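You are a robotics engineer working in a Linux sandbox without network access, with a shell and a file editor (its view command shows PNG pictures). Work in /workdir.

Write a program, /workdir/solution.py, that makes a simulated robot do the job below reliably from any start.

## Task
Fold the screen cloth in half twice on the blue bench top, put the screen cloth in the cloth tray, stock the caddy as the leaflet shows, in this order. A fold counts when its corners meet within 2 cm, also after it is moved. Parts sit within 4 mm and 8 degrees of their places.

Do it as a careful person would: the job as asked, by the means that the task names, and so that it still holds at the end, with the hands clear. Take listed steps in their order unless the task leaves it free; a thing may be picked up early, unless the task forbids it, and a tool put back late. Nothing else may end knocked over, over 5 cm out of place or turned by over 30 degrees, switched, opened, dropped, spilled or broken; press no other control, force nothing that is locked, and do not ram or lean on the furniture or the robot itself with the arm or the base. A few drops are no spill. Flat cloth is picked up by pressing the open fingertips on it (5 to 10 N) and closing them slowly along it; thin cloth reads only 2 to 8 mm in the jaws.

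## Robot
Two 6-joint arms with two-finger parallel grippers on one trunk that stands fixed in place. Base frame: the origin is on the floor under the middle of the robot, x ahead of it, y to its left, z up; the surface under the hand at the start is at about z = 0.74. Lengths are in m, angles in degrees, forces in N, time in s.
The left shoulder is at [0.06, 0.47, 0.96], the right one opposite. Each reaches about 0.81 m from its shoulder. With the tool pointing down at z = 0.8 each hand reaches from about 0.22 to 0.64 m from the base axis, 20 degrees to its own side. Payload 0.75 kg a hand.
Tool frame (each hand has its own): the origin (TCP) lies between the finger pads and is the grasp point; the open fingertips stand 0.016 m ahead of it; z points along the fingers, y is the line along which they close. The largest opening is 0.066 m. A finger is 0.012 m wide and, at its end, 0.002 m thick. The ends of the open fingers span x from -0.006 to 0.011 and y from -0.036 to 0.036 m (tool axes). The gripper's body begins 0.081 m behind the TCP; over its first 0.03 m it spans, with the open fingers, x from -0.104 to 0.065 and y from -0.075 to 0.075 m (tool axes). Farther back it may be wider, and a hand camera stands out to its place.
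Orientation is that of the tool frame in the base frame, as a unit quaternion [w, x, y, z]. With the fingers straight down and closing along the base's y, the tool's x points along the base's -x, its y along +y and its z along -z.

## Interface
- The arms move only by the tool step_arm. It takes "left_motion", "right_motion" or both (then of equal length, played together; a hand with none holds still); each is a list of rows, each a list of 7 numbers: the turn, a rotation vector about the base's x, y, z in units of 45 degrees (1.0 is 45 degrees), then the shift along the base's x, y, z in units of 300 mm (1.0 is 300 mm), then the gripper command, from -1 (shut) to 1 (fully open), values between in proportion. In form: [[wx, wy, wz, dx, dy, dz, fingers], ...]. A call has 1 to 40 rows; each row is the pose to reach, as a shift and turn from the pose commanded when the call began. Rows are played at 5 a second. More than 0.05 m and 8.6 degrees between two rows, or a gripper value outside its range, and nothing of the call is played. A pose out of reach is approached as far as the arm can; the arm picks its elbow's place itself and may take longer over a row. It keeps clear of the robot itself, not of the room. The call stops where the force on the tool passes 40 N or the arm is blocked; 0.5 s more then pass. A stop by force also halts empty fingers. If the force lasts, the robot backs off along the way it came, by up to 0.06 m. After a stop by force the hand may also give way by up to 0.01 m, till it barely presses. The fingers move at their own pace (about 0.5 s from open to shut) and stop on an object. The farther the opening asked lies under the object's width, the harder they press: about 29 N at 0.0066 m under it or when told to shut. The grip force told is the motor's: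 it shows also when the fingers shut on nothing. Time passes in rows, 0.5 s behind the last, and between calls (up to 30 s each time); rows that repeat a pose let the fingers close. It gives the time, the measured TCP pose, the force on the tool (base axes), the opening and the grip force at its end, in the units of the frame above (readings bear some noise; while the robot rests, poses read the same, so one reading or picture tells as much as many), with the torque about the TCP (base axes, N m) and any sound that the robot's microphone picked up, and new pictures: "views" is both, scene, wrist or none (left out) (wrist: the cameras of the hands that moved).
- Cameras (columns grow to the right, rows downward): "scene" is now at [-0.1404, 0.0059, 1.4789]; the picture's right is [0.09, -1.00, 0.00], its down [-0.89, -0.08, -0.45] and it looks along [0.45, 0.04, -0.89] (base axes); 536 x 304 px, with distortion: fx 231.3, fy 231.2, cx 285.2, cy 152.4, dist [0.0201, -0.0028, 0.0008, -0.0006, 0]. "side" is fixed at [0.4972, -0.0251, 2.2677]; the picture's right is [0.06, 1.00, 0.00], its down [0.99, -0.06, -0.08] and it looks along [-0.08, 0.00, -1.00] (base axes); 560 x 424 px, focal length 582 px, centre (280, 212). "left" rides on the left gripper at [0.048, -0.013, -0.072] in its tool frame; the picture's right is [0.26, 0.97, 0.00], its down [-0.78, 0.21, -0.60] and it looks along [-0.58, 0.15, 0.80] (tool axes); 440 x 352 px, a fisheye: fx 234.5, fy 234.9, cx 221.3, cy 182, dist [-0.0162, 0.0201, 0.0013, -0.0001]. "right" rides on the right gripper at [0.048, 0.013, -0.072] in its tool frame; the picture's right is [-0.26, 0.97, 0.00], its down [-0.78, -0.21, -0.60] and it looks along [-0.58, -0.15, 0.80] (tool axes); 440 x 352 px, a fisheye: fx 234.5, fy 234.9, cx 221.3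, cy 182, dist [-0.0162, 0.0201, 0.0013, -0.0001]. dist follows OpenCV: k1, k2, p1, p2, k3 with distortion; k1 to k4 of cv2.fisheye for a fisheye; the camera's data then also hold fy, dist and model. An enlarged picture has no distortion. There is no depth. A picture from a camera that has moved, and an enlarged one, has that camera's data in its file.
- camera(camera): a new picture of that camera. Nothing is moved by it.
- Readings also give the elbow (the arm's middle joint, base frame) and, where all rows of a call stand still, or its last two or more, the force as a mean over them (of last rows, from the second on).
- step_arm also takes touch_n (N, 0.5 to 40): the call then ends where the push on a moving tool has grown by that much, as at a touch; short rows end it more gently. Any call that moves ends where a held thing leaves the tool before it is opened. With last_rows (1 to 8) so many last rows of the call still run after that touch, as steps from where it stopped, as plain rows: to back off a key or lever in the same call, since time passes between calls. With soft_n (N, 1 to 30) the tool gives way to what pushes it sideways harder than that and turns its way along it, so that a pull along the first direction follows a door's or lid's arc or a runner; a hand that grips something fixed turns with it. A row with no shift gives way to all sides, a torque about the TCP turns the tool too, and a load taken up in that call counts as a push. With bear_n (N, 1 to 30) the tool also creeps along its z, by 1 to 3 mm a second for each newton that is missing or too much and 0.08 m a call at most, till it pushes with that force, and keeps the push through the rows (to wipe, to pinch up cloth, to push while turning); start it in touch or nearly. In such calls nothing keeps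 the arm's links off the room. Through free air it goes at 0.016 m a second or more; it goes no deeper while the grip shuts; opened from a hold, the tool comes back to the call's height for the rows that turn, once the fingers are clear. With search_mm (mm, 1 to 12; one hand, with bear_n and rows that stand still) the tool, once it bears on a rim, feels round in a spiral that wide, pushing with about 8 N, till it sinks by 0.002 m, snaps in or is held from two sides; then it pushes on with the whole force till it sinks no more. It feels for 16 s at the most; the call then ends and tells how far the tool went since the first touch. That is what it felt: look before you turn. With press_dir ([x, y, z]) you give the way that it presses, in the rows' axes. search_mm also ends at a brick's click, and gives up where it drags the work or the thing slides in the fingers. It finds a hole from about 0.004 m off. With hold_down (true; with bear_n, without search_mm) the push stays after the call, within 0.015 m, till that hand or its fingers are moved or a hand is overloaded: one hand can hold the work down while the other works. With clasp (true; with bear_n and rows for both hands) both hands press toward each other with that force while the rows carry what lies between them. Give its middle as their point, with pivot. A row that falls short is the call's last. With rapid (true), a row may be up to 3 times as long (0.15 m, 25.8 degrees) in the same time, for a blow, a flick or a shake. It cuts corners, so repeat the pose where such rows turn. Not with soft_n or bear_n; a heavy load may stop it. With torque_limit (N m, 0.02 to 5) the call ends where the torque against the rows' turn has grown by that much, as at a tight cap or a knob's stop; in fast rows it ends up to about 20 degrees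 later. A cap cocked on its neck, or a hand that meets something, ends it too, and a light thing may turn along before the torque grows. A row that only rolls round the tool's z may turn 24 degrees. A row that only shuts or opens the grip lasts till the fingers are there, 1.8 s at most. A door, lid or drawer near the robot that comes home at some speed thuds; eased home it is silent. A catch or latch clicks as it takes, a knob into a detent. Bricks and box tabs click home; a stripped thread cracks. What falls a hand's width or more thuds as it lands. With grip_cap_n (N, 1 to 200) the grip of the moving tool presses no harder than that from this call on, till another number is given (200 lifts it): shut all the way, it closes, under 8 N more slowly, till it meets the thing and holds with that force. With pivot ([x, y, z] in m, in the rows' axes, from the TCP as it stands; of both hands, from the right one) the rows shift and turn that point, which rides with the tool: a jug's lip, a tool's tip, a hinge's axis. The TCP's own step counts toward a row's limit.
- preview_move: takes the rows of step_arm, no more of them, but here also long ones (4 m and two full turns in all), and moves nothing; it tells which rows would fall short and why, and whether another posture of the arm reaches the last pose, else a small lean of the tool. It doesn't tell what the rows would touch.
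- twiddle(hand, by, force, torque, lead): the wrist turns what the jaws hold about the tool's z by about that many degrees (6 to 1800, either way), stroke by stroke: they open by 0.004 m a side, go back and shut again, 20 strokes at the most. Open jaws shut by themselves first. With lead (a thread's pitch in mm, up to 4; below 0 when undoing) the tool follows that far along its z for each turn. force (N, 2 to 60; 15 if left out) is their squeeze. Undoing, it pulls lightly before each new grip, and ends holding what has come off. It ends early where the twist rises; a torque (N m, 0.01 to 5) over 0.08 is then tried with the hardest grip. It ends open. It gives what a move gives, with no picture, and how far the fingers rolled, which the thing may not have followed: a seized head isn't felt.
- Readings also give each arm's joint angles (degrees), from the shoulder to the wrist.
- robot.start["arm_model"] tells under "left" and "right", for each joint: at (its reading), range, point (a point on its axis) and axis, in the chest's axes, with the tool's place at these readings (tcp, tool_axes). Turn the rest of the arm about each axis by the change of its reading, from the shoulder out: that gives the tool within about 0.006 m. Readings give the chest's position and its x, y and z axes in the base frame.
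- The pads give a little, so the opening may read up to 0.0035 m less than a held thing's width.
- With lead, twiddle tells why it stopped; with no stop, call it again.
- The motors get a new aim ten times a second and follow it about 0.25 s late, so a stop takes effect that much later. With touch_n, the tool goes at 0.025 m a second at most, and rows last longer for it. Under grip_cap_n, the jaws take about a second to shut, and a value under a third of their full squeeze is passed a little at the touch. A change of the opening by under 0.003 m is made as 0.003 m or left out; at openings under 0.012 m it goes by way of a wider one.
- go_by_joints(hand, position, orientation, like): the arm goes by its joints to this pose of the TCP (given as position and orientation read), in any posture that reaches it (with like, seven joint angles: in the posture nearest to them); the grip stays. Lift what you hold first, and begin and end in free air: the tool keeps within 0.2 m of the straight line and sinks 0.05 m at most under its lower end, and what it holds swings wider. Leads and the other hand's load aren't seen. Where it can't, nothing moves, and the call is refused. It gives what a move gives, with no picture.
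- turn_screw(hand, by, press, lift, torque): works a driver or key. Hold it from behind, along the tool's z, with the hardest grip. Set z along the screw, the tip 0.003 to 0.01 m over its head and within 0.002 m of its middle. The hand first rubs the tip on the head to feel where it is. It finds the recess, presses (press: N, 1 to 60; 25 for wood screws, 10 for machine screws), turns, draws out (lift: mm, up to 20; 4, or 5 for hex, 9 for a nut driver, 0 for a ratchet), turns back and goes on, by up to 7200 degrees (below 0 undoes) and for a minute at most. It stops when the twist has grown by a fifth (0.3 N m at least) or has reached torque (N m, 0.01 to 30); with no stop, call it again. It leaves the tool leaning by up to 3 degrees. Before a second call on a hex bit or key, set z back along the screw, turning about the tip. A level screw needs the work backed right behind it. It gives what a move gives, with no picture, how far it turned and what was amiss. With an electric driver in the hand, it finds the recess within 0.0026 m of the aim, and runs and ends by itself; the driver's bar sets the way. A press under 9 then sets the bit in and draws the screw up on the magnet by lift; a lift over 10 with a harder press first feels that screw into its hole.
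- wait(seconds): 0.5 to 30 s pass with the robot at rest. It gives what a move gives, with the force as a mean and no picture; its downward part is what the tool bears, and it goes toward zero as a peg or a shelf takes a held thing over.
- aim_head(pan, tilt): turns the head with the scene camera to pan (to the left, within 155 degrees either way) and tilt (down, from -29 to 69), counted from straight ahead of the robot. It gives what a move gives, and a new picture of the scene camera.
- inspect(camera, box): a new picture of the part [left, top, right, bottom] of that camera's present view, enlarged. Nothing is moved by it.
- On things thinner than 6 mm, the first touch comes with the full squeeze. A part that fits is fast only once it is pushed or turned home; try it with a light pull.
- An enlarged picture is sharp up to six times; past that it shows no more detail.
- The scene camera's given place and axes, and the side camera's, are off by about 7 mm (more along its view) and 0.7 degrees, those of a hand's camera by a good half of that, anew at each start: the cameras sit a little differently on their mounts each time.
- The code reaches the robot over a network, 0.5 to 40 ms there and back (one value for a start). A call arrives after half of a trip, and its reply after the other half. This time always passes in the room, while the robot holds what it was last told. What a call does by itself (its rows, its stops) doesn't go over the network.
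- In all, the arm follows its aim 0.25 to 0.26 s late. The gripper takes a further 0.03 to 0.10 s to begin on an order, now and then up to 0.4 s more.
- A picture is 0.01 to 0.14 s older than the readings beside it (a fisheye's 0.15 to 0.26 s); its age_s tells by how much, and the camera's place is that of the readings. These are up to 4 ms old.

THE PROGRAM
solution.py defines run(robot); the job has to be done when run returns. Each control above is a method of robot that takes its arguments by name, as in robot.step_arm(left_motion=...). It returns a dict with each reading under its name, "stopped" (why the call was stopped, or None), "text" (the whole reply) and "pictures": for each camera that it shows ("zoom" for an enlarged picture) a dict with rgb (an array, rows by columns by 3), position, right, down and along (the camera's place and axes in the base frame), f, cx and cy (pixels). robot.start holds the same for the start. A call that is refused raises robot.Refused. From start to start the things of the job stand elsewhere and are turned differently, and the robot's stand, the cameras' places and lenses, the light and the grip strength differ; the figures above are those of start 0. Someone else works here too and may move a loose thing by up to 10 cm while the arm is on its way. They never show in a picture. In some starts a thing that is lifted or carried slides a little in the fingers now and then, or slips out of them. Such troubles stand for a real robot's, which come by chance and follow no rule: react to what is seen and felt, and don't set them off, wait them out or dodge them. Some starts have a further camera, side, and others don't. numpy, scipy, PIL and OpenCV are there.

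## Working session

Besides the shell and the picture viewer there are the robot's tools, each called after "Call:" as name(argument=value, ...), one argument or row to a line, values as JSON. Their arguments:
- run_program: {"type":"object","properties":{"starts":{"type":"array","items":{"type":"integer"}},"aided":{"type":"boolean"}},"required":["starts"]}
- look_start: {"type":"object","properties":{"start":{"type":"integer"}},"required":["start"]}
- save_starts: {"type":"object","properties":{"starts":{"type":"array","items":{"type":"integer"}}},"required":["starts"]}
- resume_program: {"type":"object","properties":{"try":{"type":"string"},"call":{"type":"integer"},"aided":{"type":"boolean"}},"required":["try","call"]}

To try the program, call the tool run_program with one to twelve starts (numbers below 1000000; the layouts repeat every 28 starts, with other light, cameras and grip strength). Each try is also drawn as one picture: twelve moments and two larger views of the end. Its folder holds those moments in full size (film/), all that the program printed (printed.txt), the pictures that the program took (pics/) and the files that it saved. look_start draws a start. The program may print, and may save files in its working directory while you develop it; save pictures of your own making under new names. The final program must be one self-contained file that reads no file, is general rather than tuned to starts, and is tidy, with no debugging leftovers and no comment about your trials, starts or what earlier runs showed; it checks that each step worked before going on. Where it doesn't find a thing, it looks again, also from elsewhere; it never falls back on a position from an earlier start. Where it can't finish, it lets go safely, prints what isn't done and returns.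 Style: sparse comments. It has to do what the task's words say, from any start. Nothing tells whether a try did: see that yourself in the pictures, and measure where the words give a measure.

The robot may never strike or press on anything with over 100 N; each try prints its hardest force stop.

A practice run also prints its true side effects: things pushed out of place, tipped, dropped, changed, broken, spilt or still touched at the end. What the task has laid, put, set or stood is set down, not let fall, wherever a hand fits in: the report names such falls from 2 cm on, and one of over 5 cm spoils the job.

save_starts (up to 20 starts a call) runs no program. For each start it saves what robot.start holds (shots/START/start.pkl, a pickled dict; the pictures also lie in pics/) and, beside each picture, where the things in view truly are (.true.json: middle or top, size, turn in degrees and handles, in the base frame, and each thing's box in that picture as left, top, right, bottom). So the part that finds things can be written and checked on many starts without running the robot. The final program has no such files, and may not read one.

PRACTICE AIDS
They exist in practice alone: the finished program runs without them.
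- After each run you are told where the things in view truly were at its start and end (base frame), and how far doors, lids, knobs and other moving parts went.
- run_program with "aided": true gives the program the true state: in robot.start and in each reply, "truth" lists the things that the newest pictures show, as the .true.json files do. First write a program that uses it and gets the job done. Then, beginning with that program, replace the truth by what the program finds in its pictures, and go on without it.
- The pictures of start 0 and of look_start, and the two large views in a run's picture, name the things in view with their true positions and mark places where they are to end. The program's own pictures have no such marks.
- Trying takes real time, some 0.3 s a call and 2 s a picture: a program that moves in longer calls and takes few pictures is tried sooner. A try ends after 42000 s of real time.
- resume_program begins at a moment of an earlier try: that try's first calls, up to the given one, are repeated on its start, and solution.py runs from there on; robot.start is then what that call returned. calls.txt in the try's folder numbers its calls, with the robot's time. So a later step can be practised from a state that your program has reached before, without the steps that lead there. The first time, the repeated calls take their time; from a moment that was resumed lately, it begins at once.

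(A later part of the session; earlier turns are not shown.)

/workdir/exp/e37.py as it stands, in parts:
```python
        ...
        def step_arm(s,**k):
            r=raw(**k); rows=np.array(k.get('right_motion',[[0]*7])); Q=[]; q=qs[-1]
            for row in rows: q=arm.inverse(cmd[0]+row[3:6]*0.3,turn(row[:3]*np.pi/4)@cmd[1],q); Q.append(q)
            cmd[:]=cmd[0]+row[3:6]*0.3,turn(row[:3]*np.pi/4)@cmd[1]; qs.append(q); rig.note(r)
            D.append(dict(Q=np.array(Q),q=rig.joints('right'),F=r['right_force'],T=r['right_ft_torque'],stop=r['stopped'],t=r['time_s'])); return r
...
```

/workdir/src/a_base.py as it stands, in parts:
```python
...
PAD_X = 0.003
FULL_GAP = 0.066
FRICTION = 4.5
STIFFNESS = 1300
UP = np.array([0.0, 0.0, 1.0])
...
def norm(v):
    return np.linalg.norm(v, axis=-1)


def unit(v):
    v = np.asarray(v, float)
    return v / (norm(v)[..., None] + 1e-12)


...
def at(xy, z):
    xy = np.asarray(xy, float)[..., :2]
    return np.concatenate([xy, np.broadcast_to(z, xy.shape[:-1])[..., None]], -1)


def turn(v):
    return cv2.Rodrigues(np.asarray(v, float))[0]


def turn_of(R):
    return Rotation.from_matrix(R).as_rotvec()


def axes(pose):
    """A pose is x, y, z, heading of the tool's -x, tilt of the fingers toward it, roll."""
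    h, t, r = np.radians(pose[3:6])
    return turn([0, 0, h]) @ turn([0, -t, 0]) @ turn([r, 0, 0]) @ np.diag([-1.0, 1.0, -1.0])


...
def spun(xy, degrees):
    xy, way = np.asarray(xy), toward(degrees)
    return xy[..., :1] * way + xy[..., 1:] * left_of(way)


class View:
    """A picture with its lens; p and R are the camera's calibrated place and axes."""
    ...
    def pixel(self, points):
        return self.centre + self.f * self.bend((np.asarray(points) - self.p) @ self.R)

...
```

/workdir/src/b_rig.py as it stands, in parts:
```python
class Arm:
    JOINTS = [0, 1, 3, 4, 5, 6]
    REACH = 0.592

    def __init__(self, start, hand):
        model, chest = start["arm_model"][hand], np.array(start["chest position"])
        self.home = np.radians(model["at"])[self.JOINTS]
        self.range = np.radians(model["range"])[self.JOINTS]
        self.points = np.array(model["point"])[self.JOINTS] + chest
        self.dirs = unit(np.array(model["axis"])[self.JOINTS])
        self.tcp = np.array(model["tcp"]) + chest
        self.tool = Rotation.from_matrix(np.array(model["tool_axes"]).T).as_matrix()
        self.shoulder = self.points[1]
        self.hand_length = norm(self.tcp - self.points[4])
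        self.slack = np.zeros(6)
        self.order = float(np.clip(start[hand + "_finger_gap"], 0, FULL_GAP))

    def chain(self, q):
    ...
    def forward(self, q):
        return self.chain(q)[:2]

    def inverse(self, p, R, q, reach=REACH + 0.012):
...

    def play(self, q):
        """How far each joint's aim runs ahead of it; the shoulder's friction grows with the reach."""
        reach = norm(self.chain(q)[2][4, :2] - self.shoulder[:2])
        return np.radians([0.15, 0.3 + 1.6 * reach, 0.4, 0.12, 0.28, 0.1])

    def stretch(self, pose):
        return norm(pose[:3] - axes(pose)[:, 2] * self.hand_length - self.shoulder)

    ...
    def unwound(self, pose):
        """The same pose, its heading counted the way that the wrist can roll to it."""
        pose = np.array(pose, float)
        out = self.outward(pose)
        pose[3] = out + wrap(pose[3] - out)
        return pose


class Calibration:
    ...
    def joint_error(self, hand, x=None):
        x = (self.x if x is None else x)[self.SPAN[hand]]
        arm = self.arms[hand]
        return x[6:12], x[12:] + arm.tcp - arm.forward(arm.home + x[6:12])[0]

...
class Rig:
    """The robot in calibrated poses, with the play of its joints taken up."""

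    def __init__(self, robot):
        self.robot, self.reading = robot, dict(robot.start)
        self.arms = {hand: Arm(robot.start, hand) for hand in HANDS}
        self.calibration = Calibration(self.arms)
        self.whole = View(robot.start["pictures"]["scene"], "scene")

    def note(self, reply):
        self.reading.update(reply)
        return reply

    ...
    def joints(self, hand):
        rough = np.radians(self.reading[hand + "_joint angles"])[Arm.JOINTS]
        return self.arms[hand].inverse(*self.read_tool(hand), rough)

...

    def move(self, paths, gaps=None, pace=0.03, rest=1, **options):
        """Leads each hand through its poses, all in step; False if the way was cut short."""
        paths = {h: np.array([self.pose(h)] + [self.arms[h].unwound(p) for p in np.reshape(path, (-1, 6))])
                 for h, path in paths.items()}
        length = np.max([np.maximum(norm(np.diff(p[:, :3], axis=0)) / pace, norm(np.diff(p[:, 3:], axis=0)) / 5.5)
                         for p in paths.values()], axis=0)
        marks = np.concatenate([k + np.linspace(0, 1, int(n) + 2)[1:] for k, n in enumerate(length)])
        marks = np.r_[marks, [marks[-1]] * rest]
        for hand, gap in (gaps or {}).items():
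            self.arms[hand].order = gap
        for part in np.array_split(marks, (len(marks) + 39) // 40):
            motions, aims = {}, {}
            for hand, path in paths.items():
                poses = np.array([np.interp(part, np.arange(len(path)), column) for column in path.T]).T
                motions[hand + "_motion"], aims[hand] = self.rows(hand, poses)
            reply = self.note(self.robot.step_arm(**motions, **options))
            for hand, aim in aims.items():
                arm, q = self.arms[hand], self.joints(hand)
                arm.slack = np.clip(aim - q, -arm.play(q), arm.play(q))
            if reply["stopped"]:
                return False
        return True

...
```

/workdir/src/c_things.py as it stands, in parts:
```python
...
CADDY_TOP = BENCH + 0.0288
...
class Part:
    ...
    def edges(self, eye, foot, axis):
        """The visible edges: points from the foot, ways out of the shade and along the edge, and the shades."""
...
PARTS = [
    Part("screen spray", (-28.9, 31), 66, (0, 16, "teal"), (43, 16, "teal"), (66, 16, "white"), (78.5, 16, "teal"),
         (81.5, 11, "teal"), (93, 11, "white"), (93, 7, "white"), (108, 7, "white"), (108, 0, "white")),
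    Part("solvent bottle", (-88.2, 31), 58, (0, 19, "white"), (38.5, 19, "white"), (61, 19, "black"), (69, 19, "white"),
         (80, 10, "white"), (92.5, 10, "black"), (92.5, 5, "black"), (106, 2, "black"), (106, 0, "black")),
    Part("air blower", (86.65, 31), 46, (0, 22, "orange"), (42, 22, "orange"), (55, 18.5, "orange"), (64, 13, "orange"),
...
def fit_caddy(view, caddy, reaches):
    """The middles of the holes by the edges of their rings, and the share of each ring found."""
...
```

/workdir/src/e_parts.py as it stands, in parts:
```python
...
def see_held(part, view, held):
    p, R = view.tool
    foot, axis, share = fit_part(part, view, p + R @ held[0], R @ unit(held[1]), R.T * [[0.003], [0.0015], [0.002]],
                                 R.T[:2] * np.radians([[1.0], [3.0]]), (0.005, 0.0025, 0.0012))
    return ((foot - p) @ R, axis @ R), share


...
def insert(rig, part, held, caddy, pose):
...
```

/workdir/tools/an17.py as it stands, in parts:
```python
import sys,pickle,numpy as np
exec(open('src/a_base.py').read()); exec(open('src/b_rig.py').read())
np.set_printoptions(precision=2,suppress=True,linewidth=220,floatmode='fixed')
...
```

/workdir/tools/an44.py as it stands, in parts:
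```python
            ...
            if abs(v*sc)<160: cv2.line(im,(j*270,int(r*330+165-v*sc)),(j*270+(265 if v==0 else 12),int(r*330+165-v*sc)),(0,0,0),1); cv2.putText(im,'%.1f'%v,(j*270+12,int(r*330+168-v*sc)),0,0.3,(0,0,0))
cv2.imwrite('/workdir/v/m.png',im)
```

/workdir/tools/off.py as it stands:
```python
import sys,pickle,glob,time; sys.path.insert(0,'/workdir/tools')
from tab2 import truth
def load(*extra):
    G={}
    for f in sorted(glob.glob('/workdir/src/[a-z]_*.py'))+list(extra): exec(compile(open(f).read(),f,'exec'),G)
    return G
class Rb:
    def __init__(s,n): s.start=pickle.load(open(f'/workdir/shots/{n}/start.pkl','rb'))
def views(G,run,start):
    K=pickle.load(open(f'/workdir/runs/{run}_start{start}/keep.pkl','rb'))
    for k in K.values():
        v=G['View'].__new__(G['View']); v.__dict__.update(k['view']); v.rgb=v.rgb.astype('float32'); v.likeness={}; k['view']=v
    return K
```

```bash
cd /workdir && cat runs/*/log.txt | grep -E '^(STOP|SHORT)' | sed -E 's/[0-9.]+/#/g' | sort | uniq -c | sort -rn | cut -c1-330 | head -20; cat exp/d_g.py exp/com3.py exp/com4.py exp/e33.py exp/e34.py
```

```text
     62 STOP call # stopped in row # (left hand): the held thing left the tool; the commanded pose is now the measured one
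     47 STOP call # stopped in row # (right hand): the held thing left the tool; the commanded pose is now the measured one
     24 STOP call # stopped in row # (left hand): the arm was blocked (hand on the other arm); the commanded pose is now the measured one
     22 STOP call # stopped in row # (left hand): the force on the tool passed its limit at # N (the readings are from after the stop); the commanded pose is now the measured one
     16 STOP call # stopped in row # (right hand): the force on the tool passed its limit at # N (the readings are from after the stop) (hand on the other arm); the commanded pose is now the measured one
     12 SHORT call # f reach, approached as far as the arm can: row # (row #: joint # at its end (# is at the shoulder); short by # m and # degrees)
      9 STOP call # stopped in row # (right hand): it sank and bears again, or is held from two sides; the commanded pose is now the measured one
      8 STOP call # stopped in row # (left hand): the arm was blocked (arm near the other arm); the commanded pose is now the measured one
      8 SHORT call #  out of reach, approached as far as the arm can: row # (row #: the arm would meet the robot's body; short by # m and # degrees)
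      4 STOP call # stopped in row # (left hand): the force on the tool passed its limit at # N (the readings are from after the stop) (hand on the other arm); the commanded pose is now the measured one
      4 SHORT call # ut of reach, approached as far as the arm can: row # (row #: the arm would meet the robot's body; short by # m and # degrees)
      4 SHORT call # reach, approached as far as the arm can: row # (row #: joint # at its end (# is at the shoulder); short by # m and # degrees)
      1 STOP call # stopped in row # (right hand): the force on the tool passed its limit at # N (the readings are from after the stop); the commanded pose is now the measured one
      1 SHORT call # time_s: # left_position: [#, #, #] left_orientation: [#, #, #, -#] left_force: [#, -#, -#] left_ft_torque: [#, #, #] left_finger_gap: # left_grip_force: # left_joint angles: [#, #, #, #, #, #, -#] left_elbow: [#, #, #] right_position: [#, -#, #] right_orientation: [-#, #, -#, -#] r
      1 SHORT call # ch, approached as far as the arm can: row # (row #: the arm can't take that pose from this posture; short by # m and # degrees)
HALF = CLOTH_SIDE / 2
EASY_REACH = 0.582
SPAN = CLOTH_SIDE - 0.036
LAYING = np.array([[0.092, 0.175], [0.087, 0.150], [0.062, 0.125], [-0.010, 0.065], [-0.055, 0.032]])


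class Frame:
    """Plane axes of the folded cloth: u along the strip away from the robot, v toward its open edge."""

    def __init__(self, origin, angle):
        self.origin, self.angle = np.array(origin[:2], float), angle
        self.u = toward(angle)
        self.v = left_of(self.u)

    def xy(self, s, t=0.0):
        return self.origin + np.multiply.outer(s, self.u) + np.multiply.outer(t, self.v)

    def local(self, xy):
        return spun(np.asarray(xy)[..., :2] - self.origin, -self.angle)


def tip_of(pose):
    return pose[:3] + axes(pose) @ [PAD_X, 0, TIP]


def incline(pose):
    return np.degrees(np.arccos(-axes(pose)[2, 2]))


def fingers_at(arm, xy, z, heading, tilt=0.0, lean=0.0, level=0.0):
    """The pose with the fingertips at a point, z over the bench; lean tips the wrist leftward.

    For more reach it is tilted by up to level degrees more, then inclined toward the shoulder.
    """
    inward = -toward(arm.outward(xy))
    way = -np.sign(inward @ toward(heading))
    for more in np.arange(0, 60, 1.5):
        R = axes([0, 0, 0, heading, tilt + way * min(more, level), 0])
        R = turn(at(left_of(inward) * np.radians(max(0, more - level)), 0)) @ turn(at(toward(heading) * -np.radians(lean), 0)) @ R
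        tcp = at(xy, BENCH + z + 0.005 * abs(R[2, 0])) - R @ [PAD_X, 0, TIP]
        if norm(tcp - R[:, 2] * arm.hand_length - arm.shoulder) < EASY_REACH:
            break
    return pose_of(tcp, R)


def hanging(rig, frame, t, z, span=SPAN):
    """Both hands at the ends of the cloth's middle line."""
    return {hand: fingers_at(rig.arms[hand], frame.xy(side * span / 2, t), z, frame.angle + 90 + 90 * side,
                             level=45 if z < 0.01 else 18 * (side > 0)) for hand, side in zip(HANDS, (1, -1))}


def closed_corner(rig, frame, s, t, z):
    return fingers_at(rig.arms["right"], frame.xy(s, t), z, frame.angle, lean=-26)


def open_corner(rig, frame, s, t, z, lean=0.0):
    return fingers_at(rig.arms["left"], frame.xy(s, t), z, frame.angle - 90, 22, lean, 18)


def across(rig, frame, s, t, z, lean=0.0):
    return fingers_at(rig.arms["left"], frame.xy(s, t), z, frame.angle - 90, 4, lean, 35)


def apart(poses, gaps):
    left, right = (swept(hand, [poses[hand]], gaps[hand]) for hand in HANDS)
    return cKDTree(left).query(right)[0].min()


def drawn_back(frame):
    """How far the strip is drawn toward the robot before it is turned over."""
    return np.clip(frame.xy(-0.132, -0.06)[0] - 0.245, 0, 0.09)


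def strip_merit(rig, frame, solids, edge, say=False):
    """The least clearance of cloth and hands, less a toll for long reaches."""
    outline = frame.xy(*block([-HALF, -0.08, 0], [HALF, 0.075, 0], 0.02)[:, :2].T)
    room = [clearance(at(outline, CLOTH_Z), solids) + 0.012, outline[:, 0].min() - edge + 0.015]
    if min(room) < 0.005:
        return min(room) - 1
    lays, back = [hanging(rig, frame, t, z) for t, z in LAYING[[1, -1]]], drawn_back(frame)
    toll, most = 4e-5 * lays[-1]["left"][5] ** 2, [lays[-1]["left"][5]]
    for hand, gap, free, poses in (
            ("left", 0.04, 30, [lay["left"] for lay in lays]), ("right", 0.01, 36, [lay["right"] for lay in lays]),
            ("right", 0.02, 36, [closed_corner(rig, frame, s, -0.06, z) for s, z in ((-0.132, 0.014), (0.05 - back, 0.06), (0.1 - back, 0.02))]),
            ("left", 0.044, 26, [open_corner(rig, frame, s, 0.045, 0) for s in (-0.133, 0.12 - back)]),
            ("left", FULL_GAP, 10, [across(rig, frame, 0.12 - back, 0.01, 0)])):
        room.append(clearance(swept(hand, poses, gap), solids))
        most.append(max(map(incline, poses)))
        toll += max(0, most[-1] - free) ** 2 * 3e-5 + max(0, max(map(rig.arms[hand].stretch, poses)) - EASY_REACH)
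    if say:
        return "back %.0f inc " % (1000 * back) + " ".join("%.0f" % m for m in most) + " room " + " ".join("%.0f" % (1000 * r) for r in room)
    return min(*room, 0.02) - toll


def plan_strip(rig, near, solids, edge):
    def merit(place):
        return strip_merit(rig, Frame(place[:2], place[2]), solids, edge)
    places = block([0.4, near[1] - 0.06, 0], [0.49, near[1] + 0.09, 0], 0.03)
    found = [max((place + [0, 0, angle] for place in places), key=merit) for angle in (0, 15)]
    for step in (0.015, 0.008, 0.004):
        changes = block([-1] * 3, [1] * 3, 1) * [step, step, 400 * step]
        found = [max(place + changes, key=merit) for place in found]
    best = max(found, key=merit)
    return Frame(best[:2], best[2]), merit(best)


def between(a, b, share):
    return Frame(a.origin + (b.origin - a.origin) * share, a.angle + (b.angle - a.angle) * share)


def together(rig, stations, gaps=None, **options):
    return rig.move({hand: [station[hand] for station in stations] for hand in stations[0]}, gaps, **options)


def touch_down(rig, poses, gap, force):
    rig.arrive({hand: raised(pose, 0.009) for hand, pose in poses.items()}, dict.fromkeys(poses, gap))
    return rig.press(poses, force)


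def pinch_line(rig, line, length, gap=0.04, force=8, slack=0.01):
    """Pinches the cloth near both ends of a line and lifts it a little; gives the span to carry it by."""
    poses = hanging(rig, line, 0, 0.001, length - 0.036)
    touch_down(rig, poses, gap, force)
    for hand in HANDS:
        for rows in (6, 1, 1):
            if not rig.grip({hand: 0.0}, rows=rows, rest=2, grip_cap_n=20)["stopped"]:
                break
            rig.press({hand: poses[hand]}, force - 3)
    span = norm(tip_of(rig.pose("left")) - tip_of(rig.pose("right"))) - slack
    rig.push({hand: [[0, 0, 0, *line.u * side * slack / 2 * k, z, 0] for k, z in ((0.6, 0.005), (1, 0.012), (1, 0.02))]
              for hand, side in zip(HANDS, (-1, 1))})
    return span


def first_fold(rig, left, right, frame):
    line = Frame((left + right) / 2, bearing(left - right))
    span = pinch_line(rig, line, norm(left - right))
    if min(map(rig.gap, HANDS)) < 0.001:
        together(rig, [hanging(rig, line, 0, 0.006, span)], pace=0.008)
        rig.grip(dict.fromkeys(HANDS, 0.04), rows=4, grip_cap_n=200)
        together(rig, [hanging(rig, line, 0, 0.06, span)])
        return False
    top = LAYING[0, 1]
    together(rig, [hanging(rig, line, 0, z, span) for z in (0.04, 0.1, top)], pace=0.015)
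    over = Frame(frame.xy(0, LAYING[0, 0]), frame.angle)
    together(rig, [hanging(rig, between(line, over, k), 0, top, span) for k in np.linspace(0.125, 1, 8)], pace=0.02, rest=6)
    stations = [hanging(rig, frame, t, z, span) for t, z in LAYING[1:]]
    t, z = LAYING[-1]
    stations[-1]["right"] = closed_corner(rig, frame, -span / 2, t, z)
    together(rig, stations, pace=0.012)
    rig.grip({"left": 0.03}, rows=2, rest=1, grip_cap_n=200)
    rig.move({"left": raised(rig.pose("left"), 0.04), "right": closed_corner(rig, frame, -span / 2 - 0.004, t - 0.006, 0.014)}, pace=0.008)
    rig.move({"left": hanging(rig, frame, 0.12, 0.15, 0.2)["left"]})
    return True


def close_by(rig, way, gap, shift, roll=0.0, lead=0.0, cap=20):
    """Closes the left hand while it moves along way, so that its rear finger pushes the cloth's edge."""
    steps = []
    for part in np.r_[np.linspace(0.1, 1, 10), 1, 1]:
        tip = at(-left_of(way), 0) * roll * part
        steps.append([*tip, *(at(way * (shift * part + lead * min(1, 3 * part)), 0) + np.cross(np.radians(tip), TIP * UP)), gap * (1 - part)])
    if not rig.push({"left": steps}, grip_cap_n=cap):
        rig.grip({"left": 0.0}, rest=2)


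def rim_in(view, frame):
    points, normals = rim_on_bench(view, *cloth_rim(view))
    return frame.local(points), spun(normals, -frame.angle)


def edge_near(rim, place, out, width=0.025):
    """How far the rim that faces the way out lies beyond a place; None if it is not seen."""
    points, normals = rim
    beyond, aside = (points - place) @ out, cross2(points - place, np.array(out))
    good = (normals @ out > 0.75) & (np.abs(aside) < width) & (np.abs(beyond) < 0.05)
    return np.median(beyond[good]) if good.sum() > 5 else None
PARK={'left':np.array([0.35,0.52,1.04,0,0,0]),'right':np.array([0.32,-0.6,1.04,0,0,0])}
def box(c,r,z=0.74): return at(np.asarray(c)[:2]+np.array([[r,r],[r,-r],[-r,r],[-r,-r]]),z)
def corners_now(rig,scene):
    rig.calibration.place(scene); return quad_corners(*rim_on_bench(scene,*cloth_rim(scene)))
def tip_pose(xy,z,heading,tilt=0,lean=(0,0)):
    R=turn([*np.radians(lean),0])@axes([0,0,0,heading,tilt,0]); return pose_of(at(xy,z+0.005*abs(np.sin(np.radians(tilt))))-R@[PAD_X,0,TIP],R)
def prepare(rig):
    rig.move(PARK,{h:FULL_GAP for h in HANDS},pace=0.04); rig.aim_head(0,50)
    c=np.array(rig.robot.T0['screen cloth']['centre'][:2]); scene=rig.zoom(box(c,0.19)); keep(rig,'a',scene)
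    for h,s in(('right',-1),('left',1)):
        a=rig.arms[h]; V=[]
        for i,(dx,dy,z,tw,tilt,roll) in enumerate(((-0.01,0.19,0.92,-10,0,0),(-0.12,0.16,0.99,-25,10,8),(-0.13,0.1,0.91,30,0,-8),(-0.19,-0.04,0.96,-15,12,0))):
            xy=np.array([max(0.27,c[0]+dx),c[1]+s*dy]); d=xy-a.shoulder[:2]; xy=a.shoulder[:2]+unit(d)*min(norm(d),0.55)
            rig.move({h:np.array([*xy,z,bearing(c-xy)+s*tw,tilt,s*roll])},rest=3,pace=0.04); V.append(rig.wrist(h)); keep(rig,h+str(i),V[-1])
        rig.calibration.add_tips(V[-1],*find_tips(V))
        log(h,[match_rim(rig,v,scene) for v in V]); rig.move({h:[raised(rig.pose(h),0.06),PARK[h]]},pace=0.04)
    C=corners_now(rig,scene); T=tc(rig)[:,:2]
    log('corner err',np.array([C[norm(C-t).argmin()]-t for t in T]).ravel()*1000)
    return scene,np.array([C[norm(C-t).argmin()] for t in T])
def shot(rig,tag,c,r,z=0.75):
    v=rig.zoom(box(c,r,z)); cv2.imwrite('s_%s.png'%tag,v.rgb[...,::-1].astype(np.uint8)); return v
def wshot(rig,tag,h):
    v=rig.wrist(h); cv2.imwrite('s_%s.png'%tag,v.rgb[...,::-1].astype(np.uint8)); return v


KEEP={}
def state(rig,f,tag,D):
    t=rig.robot.T['screen cloth']; Q=np.array(t['own_corners']); L=np.c_[f.local(Q[:,:2]+D),Q[:,2]-0.741]*1000; R=(L-L[0]*[1,1,0])
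    m=1000*norm(Q[:,None]-Q).max(); log('R',dict(tag=tag,L=L.round().astype(int).tolist(),top=t['top_z'],open=t['lies_open']))
    return L/1000, ' '.join('(%.0f %.0f %.0f)'%tuple(r) for r in R[[3,2,1]])+' max %.0f top %.0f'%(m,t['top_z']*1000-740)
def keep(rig,tag,v,**k):
    cv2.imwrite('s_%s.png'%tag,v.rgb[...,::-1].astype(np.uint8)); d=dict(v.__dict__); d['rgb']=v.rgb.astype(np.uint8); d['likeness']={}
    KEEP[tag]=dict(view=d,truth=dict(rig.robot.T),**k); pickle.dump(KEEP,open('keep.pkl','wb'))
def aside(rig):
    p=rig.pose('left'); rig.move({'left':[np.r_[p[:2],max(p[2],0.88),p[3:]],np.r_[PARK['left'][:3],p[3]*0.5,0,0]]},pace=0.04)


def begin(robot):
    rig=Rig(Spy(robot)); scene,C=prepare(rig); T0=tc(rig)[:,:2]
    together(rig,[hanging(rig,Frame(C.mean(0),bearing(C[0]+C[3]-C[1]-C[2])),0,0.16,0.3)],rest=3)
    for h in HANDS: v=rig.wrist(h); keep(rig,h+'h',v); log(h,match_rim(rig,v,scene))
    C=corners_now(rig,scene); C=np.array([C[norm(C-t).argmin()] for t in T0]); D=(C-T0).mean(0)
    return rig,C,D
mm=lambda a:' '.join('(%s)'%' '.join('%.0f'%(1000*v) for v in r) for r in a)
def park(rig):
    rig.move({h:[rig.pose(h)+[0,0.03*s,0.06,0,0,0],rig.pose(h)+[0,0.12*s,0.14,0,0,0],PARK[h]] for h,s in zip(HANDS,(1,-1))},pace=0.04)
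def tips(rig,tag,h='left'):
    v=rig.wrist(h); p,R=v.tool; px=v.pixel(p+np.array([[x,y,z] for x in(0,0.02) for y in(-.04,.04) for z in(-.012,.02)])@R.T); half=v.size/2*np.clip((np.ptp(px,axis=0)/v.size).max(),1/6,1)
    m=np.clip((px.min(0)+px.max(0))/2,half,v.size-half); z=rig.wrist(h,np.r_[m-half,m+half]); cv2.imwrite('s_%s.png'%tag,z.rgb[...,::-1].astype(np.uint8))

def strip(robot):
    rig,C,D=begin(robot); S,edge=true_solids(rig.robot.T,D); F=Frame(C.mean(0),bearing(C[0]+C[3]-C[1]-C[2]))
    f,m=plan_strip(rig,C.mean(0),S,edge); log('T plan',f.origin.round(2),round(f.angle),round(m*1000))
    def look(tag,r=0.17,s=0,I=[3,0,1,2],z=0.75):
        keep(rig,tag,rig.zoom(box(f.xy(s),r,z)),D=D,f=(f.origin,f.angle),I=I); t=rig.robot.T['screen cloth']; Q=tc(rig)[I]; L=np.c_[f.local(Q[:,:2]+D),Q[:,2]-0.741]; R=(L-L[0]*[1,1,0])
        return L,mm(R[1:])+' max %.0f top %.0f'%(1000*norm(Q[:,None]-Q).max(),t['top_z']*1000-740)
    for k in range(2):
        if first_fold(rig,(C[0]+C[3])/2-F.v*0.003,(C[1]+C[2])/2-F.v*0.003,f): break
        log('T missed'); rig.scene(); C=tc(rig)[:,:2]+D
    L,_=look('c'); log('T f1',mm([L[1]-L[0],L[2]-L[3]]),mm(L[[0,3],:2]))
    return rig,f,look,L,S,D
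def finger_s(rig,f,side,h='left'):
    p=rig.pose(h); return [f.local(p[:3]+axes(p)@[0.008,y*rig.gap(h)/2,TIP]) for y in(-1,1)]
U,V=np.eye(2)
def packet(robot,short=0.008,sweep=0.02):
    rig,f,look,L,S,D=strip(robot); log('T lay',*hanging(rig,f,*LAYING[-1])['left'][4:].round())
    if np.abs(np.r_[L[2]-L[3],L[1]-L[0]]).max()>0.035: return
    gap,off,roll,shift=0.044,0.005,2.5,0.019
    R0=f.local(tip_of(rig.pose('right'))); c=L[2:,:2].mean(0)
    rig.move({'left':[open_corner(rig,f,-0.07,0.15,0.16),open_corner(rig,f,c[0]+0.015,c[1]-0.005,0.05)]},{'left':gap},rest=3)
    v=rig.wrist('left'); keep(rig,'h1',v,D=D,f=(f.origin,f.angle)); rim=rim_in(v,f)
    side=c[1]+(edge_near(rim,c+[0.03,0],V) or 0); t0=side-0.024; end=c[0]-(edge_near(rim,[c[0],t0],-U,0.015) or 0)
    aim=end-off+gap/2
    for k in range(3):
        touch_down(rig,{'left':open_corner(rig,f,aim,t0,0.002,-roll)},gap,6); rig.grip({'left':gap},rest=1)
        v=rig.wrist('left'); rear=min(finger_s(rig,f,0),key=lambda a:a[0]); e=edge_near(rim_in(v,f),rear,-U,0.02)
        log('T land',mm([[end-rear[0],rear[1]-t0,-(e or 0),tip_of(rig.pose('left'))[2]-BENCH]]),'%.1f'%rig.pose('left')[5])
        if e is None or -0.0005<-e<0.011: break
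        aim+=-e-off; rig.move({'left':raised(rig.pose('left'),0.04)},pace=0.012)
    close_by(rig,f.u,gap,shift); p1=f.local(tip_of(rig.pose('left'))); g0=rig.gap('left'); back=drawn_back(f); ds=p1[0]-R0[0]
    def both(s,z,ds=0,dt=0): return {'left':open_corner(rig,f,s+ds,t0+dt,z),'right':closed_corner(rig,f,s,R0[1]+0.004+dt,z)}
    together(rig,[both(R0[0]+0.005,0.03,ds),both(R0[0]-back+0.02,0.06,ds)],pace=0.01,rest=2); tips(rig,'k4'); L1,_=look('l',0.2,-0.05); log('T take',g0,rig.gap('left'),mm([L1[3]-L1[2]]),'drawn %.0f'%(back*1000),mm([L1[0]-L[0],L1[1]-L1[0]]))
    keep(rig,'lr',rig.wrist('right'),D=D,f=(f.origin,f.angle))
    if norm(L1[3]-L1[2])>0.02: return
    far=(L1[0,0]+L1[1,0])/2; dt=(L1[0,1]+L1[1,1])/2-L[2:,1].mean(); e=far-0.04-short; er=far-0.052-short; low=0.013
    together(rig,[both(far-0.22,0.08,ds,dt/3),both(far-0.16,0.088,ds,dt*2/3),both(er-0.045,0.065,e-er,dt),both(er-0.015,0.035,e-er,dt),both(er,0.016,e-er,dt)],pace=0.012,rest=2)
    L2,txt=look('n',0.11,far-0.075); log('T  held',txt,rig.gap('left'),mm([L2[0]-L1[0]]))
    P=lambda s,z,t=t0+dt:open_corner(rig,f,s,t,z); Q=lambda s,z:closed_corner(rig,f,s,R0[1]+0.004+dt,z)
    rig.move({'left':P(e+0.003,low)},pace=0.004); rig.move({'left':P(e+0.018,low),'right':Q(er+0.008,0.014)},{'left':0.03,'right':0.024},pace=0.004,grip_cap_n=200); tips(rig,'k5')
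    rig.move({'left':P(e+0.018+sweep,low),'right':Q(er+0.012+sweep,0.016)},pace=0.006); z=tip_of(rig.pose('left'))[2]-BENCH; tips(rig,'k6'); inc=incline(rig.pose('right'))
    rig.move({'right':[Q(er+0.015+sweep,0.05),closed_corner(rig,f,er-0.02,R0[1]-0.04,0.12),PARK['right']],'left':[P(e+0.022+sweep,0.06),P(far,0.11,0.12),P(e+0.04,0.14,0.2)]},pace=0.02)
    f.__init__(f.xy(far-0.15),f.angle); L,txt=look('g',0.11,0.075); log('T f2 sweep %.0f z %.0f inc %.0f'%(sweep*1000,z*1000,inc),txt)
    return rig,f,look,L,S,D
def run(robot):
    rng=np.random.default_rng(START+33); ch=lambda *a:a[rng.integers(len(a))]
    r=packet(robot,0.006,ch(0.008,0.025))
    if not r: return
    rig,f,look,L,S,D=r
    rig.robot.wait(seconds=10); L,txt=look('g2',0.11,0.075); log('T wait',txt)
    if np.ptp(L[:,:2],axis=0).max()>0.035: return
    tray=S[-2]; t=L[:,1].mean()-0.06; gap=0.064; how=('turn','hang')[START%2]; edge=L[:,0].max()
    rig.move({'left':across(rig,f,edge-0.025,t,0.06)},{'left':gap},rest=3); v=rig.wrist('left'); keep(rig,'h3',v,D=D,f=(f.origin,f.angle)); e=edge_near(rim_in(v,f),[edge,t],U,0.015); edge+=e or 0
    touch_down(rig,{'left':across(rig,f,edge+0.005-gap/2,t,0.003,3)},gap,5); rig.grip({'left':gap},rest=1); tips(rig,'k7')
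    v=rig.wrist('left'); rear=max(finger_s(rig,f,0),key=lambda a:a[0]); e2=edge_near(rim_in(v,f),rear,U,0.02); log('T edge',mm([[e or 0,-(e2 or 0),tip_of(rig.pose('left'))[2]-BENCH]]),'%.1f'%rig.pose('left')[5])
    close_by(rig,-f.u,gap,0.032,2,0.010); gs=rig.gap('left')
    rig.push({"left": [[0, 0, 0, 0, 0, z, 0] for z in (0.004, 0.008, 0.012, 0.012)]}); tips(rig,'k8'); held=f.local(tip_of(rig.pose('left'))); g0=rig.gap('left'); a=Frame(f.xy(*held),f.angle)
    A=lambda g,z,s=0:across(rig,g,s,0,z)
    if how=='turn':
        g=Frame(tray.centre+[-0.012,0.03],90); way=[A(a,0.04,0.01),A(between(a,g,0.3),0.075),A(g,0.075,-0.1),A(g,0.045,-0.03),A(g,0.021)]
    else:
        g=Frame(tray.centre+[0.03,0.012],0); b=Frame(g.xy(-0.095),0); way=[A(a,0.04,-0.005),A(a,0.14,-0.05),A(b,0.14),A(b,0.105),A(b,0.085,0.02),A(g,0.045,-0.03),A(g,0.021)]
    rig.move({'left':way},pace=0.012); g1=rig.gap('left'); f.__init__(tray.centre,g.angle); L,txt=look('i',0.13); log('T  down',txt); rig.grip({'left':0.03},rows=4,rest=2,grip_cap_n=200); rig.move({'left':raised(rig.pose('left'),0.1)},pace=0.015)
    rig.move({'left':PARK['left']+[0,0.15,0,0,0,0]}); L,txt=look('j',0.13); log('T tray',how,gs,g0,g1,txt,mm([L[0]]))
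_tg=together; WN=[0]
def together(rig,stations,*a,**k):
    r=_tg(rig,stations,*a,**k); WN[0]+=1
    if 2<=WN[0]<=4:
        rig.scene(); Q=tc(rig); log('W',WN[0],mm([Q[0]-Q[3],Q[1]-Q[2]]),[rig.gap(h) for h in HANDS]); tips(rig,'w%d'%WN[0])
    return r
def iron(rig,f,s,t,by,hold=0):
    P=lambda s,z:fingers_at(rig.arms['left'],f.xy(s,t),z,f.angle-90,0,0,30)
    rig.move({'left':P(s,0.06)},{'left':0.0}); touch_down(rig,{'left':P(s,0.006)},0.0,3)
    if hold: rig.robot.wait(seconds=hold)
    if by: rig.push({'left':[[0,0,0,*f.u*by*k,0,0] for k in(.25,.5,.75,1,1)]})
    p=f.local(tip_of(rig.pose('left'))); rig.move({'left':[raised(rig.pose('left'),0.04),open_corner(rig,f,0.1,0.2,0.14)]},pace=0.02); return p
def run(robot):
    rng=np.random.default_rng(START+34); ch=lambda *a:a[rng.integers(len(a))]
    r=packet(robot,0.0,0.02)
    if not r: return
    rig,f,look,L,S,D=r
    for k,(ds,dt,by,hold) in enumerate(((-0.002,-0.012,0,0),(-0.002,-0.012,0,8),(-0.012,-0.012,0.03,0)) if START%2 else ((-0.014,-0.012,0.028,0),(-0.002,-0.12,0,0),(0.0,-0.01,0,8))):
        p=iron(rig,f,L[3,0]+ds,L[3,1]+dt,by,hold); q=L[3,:2]; L,txt=look('t%d'%k,0.11,0.075); log('T iron',by,hold,mm([p-q]),txt)
```

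```bash
cd /workdir && mkdir -p old && cp -r src old/src_045 && python - <<'E'
s=open('src/b_rig.py').read()
s=s.replace('''    REACH = 0.592

    def __init__''','''    REACH = 0.592
    SAG = np.radians([0, -3.0, -1.27, -2.0, -0.95, 0])
    STICK = np.radians([[0.18, 0.33, 0.21, 0.16, 0.23, 0.21], [0, 1.82, 0.84, 0, 0, 0]])

    def __init__''')
s=s.replace('''        self.slack = np.zeros(6)
''','''        self.aim, self.doubt = None, 0.0
''')
a=s.index('    def play(self, q):'); b=s.index('    def stretch(')
s=s[:a]+'''    def band(self, q):
        """A joint rests while its aim leads it by its sag, give or take its friction; both grow with the lever."""
        tcp, _, points, dirs = self.chain(q)
        lever = (np.cross(UP, np.array([tcp, points[4], points[4], tcp, tcp, tcp]) - points) * dirs).sum(1)
        return self.SAG * lever, self.STICK[0] + self.STICK[1] * np.abs(lever)

    def aimed(self, q):
        return self.inverse(*self.aim, q)

    def guess_aim(self, q, sagged):
        self.aim, self.doubt = self.forward(q + sagged * self.band(q)[0]), 4.0

    def learn_aim(self, q, expected):
        """Corrects the reckoned aim by how far the joints are from where they should have come to rest."""
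        limit = np.radians(0.4 + self.doubt)
        gain = self.doubt / (self.doubt + 1)
        self.aim = self.forward(self.aimed(q) + gain * np.clip(q - expected, -limit, limit))
        self.doubt = gain + 0.03

'''+s[b:]
s=s.replace('''    """The robot in calibrated poses, with the play of its joints taken up."""''','''    """The robot in calibrated poses, with the sag and friction of its joints made up for."""''')
s=s.replace('''        self.whole = View(robot.start["pictures"]["scene"], "scene")

''','''        self.whole = View(robot.start["pictures"]["scene"], "scene")
        for hand, arm in self.arms.items():
            arm.guess_aim(self.joints(hand), 0.8)

''',1)
a=s.index('    def move(self, paths')
s=s[:a]+'''    def send(self, steps, **options):
        """Plays rows of turn (radians), shift and opening, keeping track of the aims; False if they were cut short."""
        motions = {hand + "_motion": np.c_[rows[:, :3] / (np.pi / 4), rows[:, 3:6] / 0.3,
                                           np.clip(2 * rows[:, 6] / FULL_GAP - 1, -1, 1)].tolist() for hand, rows in steps.items()}
        reply = self.note(self.robot.step_arm(**motions, **options))
        short = "approached as far as" in reply["text"]
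        for hand, arm in self.arms.items():
            if hand in steps:
                last = steps[hand][-1]
                arm.aim, arm.order = (arm.aim[0] + last[3:6], turn(last[:3]) @ arm.aim[1]), last[6]
            if reply["stopped"] or short and hand in steps:
                arm.guess_aim(self.joints(hand), 0 if reply["stopped"] else 1)
        return not (reply["stopped"] or short)

    def move(self, paths, gaps=None, pace=0.03, rest=1, **options):
        """Leads each hand through its poses, all in step; False if the way was cut short."""
        paths = {h: np.array([self.pose(h)] + [self.arms[h].unwound(p) for p in np.reshape(path, (-1, 6))])
                 for h, path in paths.items()}
        spans = np.max([[norm(np.diff(p[:, :3], axis=0)), norm(np.diff(p[:, 3:], axis=0)) * 0.005] for p in paths.values()], axis=0)
        counts = (np.maximum(spans[0] / pace, spans[1] / 0.0275)).astype(int) + 1
        marks = np.concatenate([k + np.linspace(0, 1, n + 1)[1:] for k, n in enumerate(counts)])
        ease = [0.45, 0.13] if spans[:, -1].max() / counts[-1] > 0.009 else []
        marks = np.r_[marks[:-1], marks[-1] - np.array(ease + [0] * (rest + 1)) / counts[-1]]
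        for hand, gap in (gaps or {}).items():
            self.arms[hand].order = gap
        for part in np.array_split(marks, (len(marks) + 39) // 40):
            steps, expected = {}, {}
            for hand, path in paths.items():
                poses = np.array([np.interp(part, np.arange(len(path)), column) for column in path.T]).T
                steps[hand], expected[hand] = self.rows(hand, poses)
            if not self.send(steps, **options):
                return False
        for hand, q in expected.items():
            self.arms[hand].learn_aim(self.joints(hand), q)
        return True

    def rows(self, hand, poses):
        """Rows that bring the hand to these poses, and the joint angles that they should end in."""
        arm, q, rows = self.arms[hand], self.joints(hand), []
        offset, shift = self.calibration.joint_error(hand)
        sag, friction = arm.band(q)
        lead, expected, step = arm.aimed(q) - q - sag, q, np.zeros(6)
        for pose in poses:
            q_next = arm.inverse(pose[:3] - shift, axes(pose), q + offset, Arm.REACH + 0.003) - offset
            sag, friction = arm.band(q_next)
            lead, q = np.clip(lead + 30 * (q_next - q), -friction, friction), q_next
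            expected = np.clip(expected, q + lead - friction, q + lead + friction)
            p, R = arm.forward(q + sag + lead)
            change = np.r_[turn_of(R @ arm.aim[1].T @ turn(step[:3]).T), p - arm.aim[0] - step[3:]]
            change /= max(1.0, norm(change[:3]) / np.radians(8.4), norm(change[3:]) / 0.049)
            step = np.r_[turn_of(turn(change[:3]) @ turn(step[:3])), step[3:] + change[3:]]
            rows.append([*step, arm.order])
        return np.array(rows), expected

    def push(self, steps, **options):
        """Plain rows of turn (degrees), shift and opening, which keep whatever the hand bears on."""
        return self.send({hand: np.reshape(rows, (-1, 7)) * np.r_[[np.pi / 180] * 3, [1] * 4] for hand, rows in steps.items()}, **options)

    def press(self, goals, force):
        """Lowers hands that are on their way down till they bear on what lies under them; True if all do."""
        free = {hand: np.clip(self.reading[hand + "_force"][2], 2, 7) for hand in goals}
        for _ in range(12):
            steps = {}
            for hand, goal in goals.items():
                pose, load = self.pose(hand), self.reading[hand + "_force"][2] - free[hand]
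                if load < force - 1.5:
                    fall = max(0, pose[2] - goal[2]) * (load < 2) + (force - load) / STIFFNESS * 0.8
                    level = np.degrees(turn_of(axes(goal) @ axes(pose).T)) * [0.5, 0.5, 0]
                    steps[hand] = [*np.clip(level, -0.5, 0.5), 0, 0, -min(fall, 0.006), self.arms[hand].order]
            if not steps or not self.push(steps):
                return not steps
        return False

    def grip(self, gaps, rows=1, rest=0, **options):
        steps = {hand: np.r_[np.linspace(self.arms[hand].order, gap, rows + 1)[1:], [gap] * rest] for hand, gap in gaps.items()}
        return self.send({hand: np.c_[np.zeros((len(step), 6)), step] for hand, step in steps.items()}, **options)


'''
open('src/b_rig.py','w').write(s)
s=open('src/a_base.py').read().replace('FRICTION = 4.5\n','');open('src/a_base.py','w').write(s)
E
cat tools/mk.sh; cat tools/ov.py | head -30
```

```text
#!/bin/sh
cd /workdir; cat src/[a-e]_*.py exp/dbg.py "$@" > solution.py; python3 tools/lint.py
from off import *
import numpy as np, cv2
def overlay(G,v,p,foot,axis=np.array([0,0,1.]),S=5,size=260,draw=True):
    unit=G['unit']; c=v.pixel(foot+axis*p.height/2); eye=unit(v.p-foot); side=unit(np.cross(axis,eye)); fr=np.cross(side,axis)
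    A=np.array([[S,0,size/2-S*c[0]],[0,S,size*0.7-S*c[1]]]); im=cv2.warpAffine(v.rgb,A,(size,int(size*1.4)),flags=cv2.INTER_CUBIC).clip(0,255).astype(np.uint8).copy()
    if draw:
      for z,r in zip(p.levels,p.radii):
        for a in np.radians(np.arange(-100,101,20)):
            q=v.pixel(foot+axis*z+r*(np.cos(a)*fr+np.sin(a)*side))@A[:,:2].T+A[:,2]; cv2.circle(im,tuple(np.round(q).astype(int).tolist()),1,(255,255,0),-1)
    return im
```

```bash
cd /workdir && cat > tools/an45.py <<'E'
import sys; sys.path.insert(0,'/workdir/tools')
from off import *; G=load(); globals().update(G)
np.set_printoptions(precision=1,suppress=True,linewidth=200)
def getv(run,s,tag):
    k=pickle.load(open(f'/workdir/runs/{run}_start{s}/k_{tag}.pkl','rb')); v=View.__new__(View); v.__dict__.update(k['view']); v.rgb=v.rgb.astype('float32'); v.likeness={}; return v,k['truth']
if __name__=='__main__':
  for i,p in enumerate(PARTS):
    out=[]
    for s in (0,8,35,54):
        try: v,T=getv('045',s,'p%d_03'%i)
        except Exception: continue
        C=T['cleaning caddy']; cad=np.r_[C['centre'][:2],C['yaw']]; P,R=v.tool
        held=(R.T@(UP*-p.hold)+[PAD_X,0,0],R[2]*[1,0,1])
        held,sh=see_held(p,v,held); held,sh=see_held(p,v,held); o=''
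        for n in (3,4,5):
            v,T=getv('045',s,'p%d_%02d'%(i,n)); P,R=v.tool; t=T[p.name]; C=T['cleaning caddy']
            holes,_=fit_caddy(v,cad,(0.008,0.004,0.002,0.0015)); e=P+R@(held[0]+unit(held[1])*p.height/2)-holes[i]
            tr=np.array(t['centre'])-at(C['centre'][:2]+spun(p.hole,C['yaw']),CADDY_TOP); o+=' %s%d'%(((e-tr)@R*1000),t['tilt'])
        print(p.name[:6],s,o,np.degrees(R@held[1])[:2])
E
python tools/an45.py
```

```text
screen 0  [-0.5 -0.9 -1. ]1 [-1.  -0.7 -0.4]0 [-1.5 -0.9 -0.7]0 [0.8 0.1]
screen 8  [-1.5 -0.1 -0.8]2 [-0.9 -0.3  0. ]1 [-1.4  0.2  0.8]1 [ 1.6 -0.5]
screen 35  [ 0.8  0.5 -1.9]1 [ 0.8  0.1 -1.3]1 [ 0.7 -0.9 -0.6]1 [1.1 0.7]
screen 54  [-0.2  0.3 -1.1]2 [-0.5 -0.2 -0.7]1 [ 0.2 -0.2 -0.1]1 [ 0.7 -1.1]
solven 0  [-1.1 -1.1 -0.8]2 [-1.5 -1.6  0.1]1 [-1.6 -0.2  0.5]1 [1.6 0.9]
solven 8  [-1.7 -1.3 -0.6]1 [-1.7 -0.7 -0.2]0 [-1.7 -0.5  0.3]0 [ 1.1 -0.7]
solven 35  [-1.3  0.4 -0.8]1 [-1.2  0.4 -0. ]0 [-1.6  0.7  0.4]0 [0.1 0.6]
solven 54  [-0.3 -0.1 -1.1]2 [-0.3  0.3 -1.2]1 [ 0.2  0.7 -1.5]1 [ 0.9 -0.2]
air bl 0  [-4.8 -1.9  1.8]1 [-4.5 -1.2  1.5]2 [-4.8 -2.   1.9]5 [-1.5  0. ]
air bl 8  [-0.2 -0.7  4. ]1 [-0.5 -1.1  4.7]0 [-0.4 -1.2  4.6]2 [-3.7  1.1]
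air bl 35  [-3.3 -2.4  3.2]1 [-3.8 -2.8  4.6]1 [-3.4 -2.2  4.3]5 [-0.7  1.6]
air bl 54  [-0.6  0.6 -0.3]2 [-2.   0.7 -2. ]2 [-3.2  1.1 -0.6]2 [0.7 0.4]
finger 0  [-0.1 -0.2 -0.9]1 [-0.4 -0.2 -0.9]1 [-0.7 -0.6 -0.4]1 [ 0.6 -0. ]
finger 8  [-0.5  0.6 -2.9]1 [-0.3  0.3 -1.9]1 [-0.3 -0.4 -1.2]1 [0.4 1.3]
finger 35  [-0.5  1.  -2.8]2 [-0.2  0.8 -1.8]1 [ 0.5  0.1 -1.1]1 [ 0.5 -0.4]
finger 54  [ 0.8  1.8 -2.6]3 [ 0.7  1.  -2.4]2 [ 1.6  1.  -1.7]1 [-0.5  0.6]
sticke 0  [ 1.4 -0.4 -1.4]1 [ 1.  -1.1 -1.5]1 [ 1.7 -0.7 -2.4]1 [-1.3 -0.5]
sticke 8  [ 1.5  0.8 -2.8]1 [ 1.8  0.8 -2.4]1 [ 3.1  0.5 -2.2]1 [0.1 0.9]
sticke 35  [ 1.6  0.3 -2. ]1 [ 1.8 -0.  -2.2]1 [ 1.8 -0.2 -1.9]1 [-0.2  0.7]
sticke 54  [ 0.9  2.  -3.1]1 [ 0.6  1.9 -4. ]1 [ 1.2  1.3 -2.9]1 [-0.   0.6]
inspec 0  [ 1.1 -0.5 -3. ]0 [ 1.9 -0.5 -2.7]1 [ 1.6 -0.2 -2.4]1 [-0.6  0.6]
inspec 8  [ 0.7  0.5 -1.6]1 [ 2.   0.1 -1.8]1 [ 0.9 -0.  -1.7]1 [0.8 0.4]
inspec 54  [-0.4  1.5 -2.8]2 [ 0.2  1.3 -2.4]1 [ 1.3  1.7 -1.7]2 [-0.5  1.5]
lens b 0  [-0.4  0.4 -1.5]1 [-0.5  0.5 -1.7]1 [-0.5  0.5 -1.6]1 [ 0.8 -0. ]
lens b 8  [-0.9  0.5  7. ]1 [-0.9 -0.8  7.3]1 [-0.8  0.   7.1]1 [-1.3 -4.2]
lens b 35  [-0.4 -0.1  3.7]0 [-1.2 -0.6  3.9]0 [-0.7 -1.   5.1]0 [1.4 0.5]
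lens b 54  [ 2.3 -0.3  8.9]6 [2.7 0.3 7.2]3 [2.5 2.  8.8]6 [ 1.  -2.1]
swab t 0  [ 0.3  0.5 -2.6]1 [ 0.8  0.6 -2.7]1 [-0.   0.2 -3. ]3 [-2.7 -1. ]
swab t 8  [-1.9  0.9  1.7]1 [-1.6  1.   3. ]1 [-1.2  0.4  3.2]1 [ 0.9 -0.1]
swab t 35  [19.8  8.1 -6.7]8 [19.8  7.1 -6.7]8 [20.2  7.5 -7.2]8 [6.1 2.2]
swab t 54  [-0.2  0.  -1.8]2 [-1.4  0.6 -1.5]1 [ 1.1  0.2 -1.9]0 [-0.2 -0. ]
```

```bash
cd /workdir && cat > tools/an45b.py <<'E'
import sys; sys.path.insert(0,'/workdir/tools')
from an45 import *
def draw(v,p,held,S=2.6):
    P,R=v.tool; foot,ax=P+R@held[0],unit(R@held[1]); c=v.pixel(foot+ax*p.height*.6)
    A=np.array([[S,0,150-S*c[0]],[0,S,200-S*c[1]]]); im=cv2.warpAffine(v.rgb,A,(300,480),flags=cv2.INTER_CUBIC).clip(0,255).astype(np.uint8).copy()
    for q in v.pixel(foot+p.edges(v.p,foot,ax)[0])@A[:,:2].T+A[:,2]: cv2.circle(im,tuple(np.round(q).astype(int).tolist()),1,(255,255,0),-1)
    return im[...,::-1]
if __name__=='__main__':
  I=[]
  for i,s in ((2,0),(2,8),(2,35),(2,54),(6,0),(6,8),(6,54),(4,8),(5,0),(7,0),(7,35),(3,54)):
    p=PARTS[i]; v,T=getv('045',s,'p%d_03'%i); P,R=v.tool
    held=(R.T@(UP*-p.hold)+[PAD_X,0,0],R[2]*[1,0,1]); held,sh=see_held(p,v,held); held,sh=see_held(p,v,held); I.append(draw(v,p,held))
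  cv2.imwrite('/workdir/v/m.png',np.vstack([np.hstack(I[:6]),np.hstack(I[6:])]))
E
python tools/an45b.py
```

```text
(no output)
```

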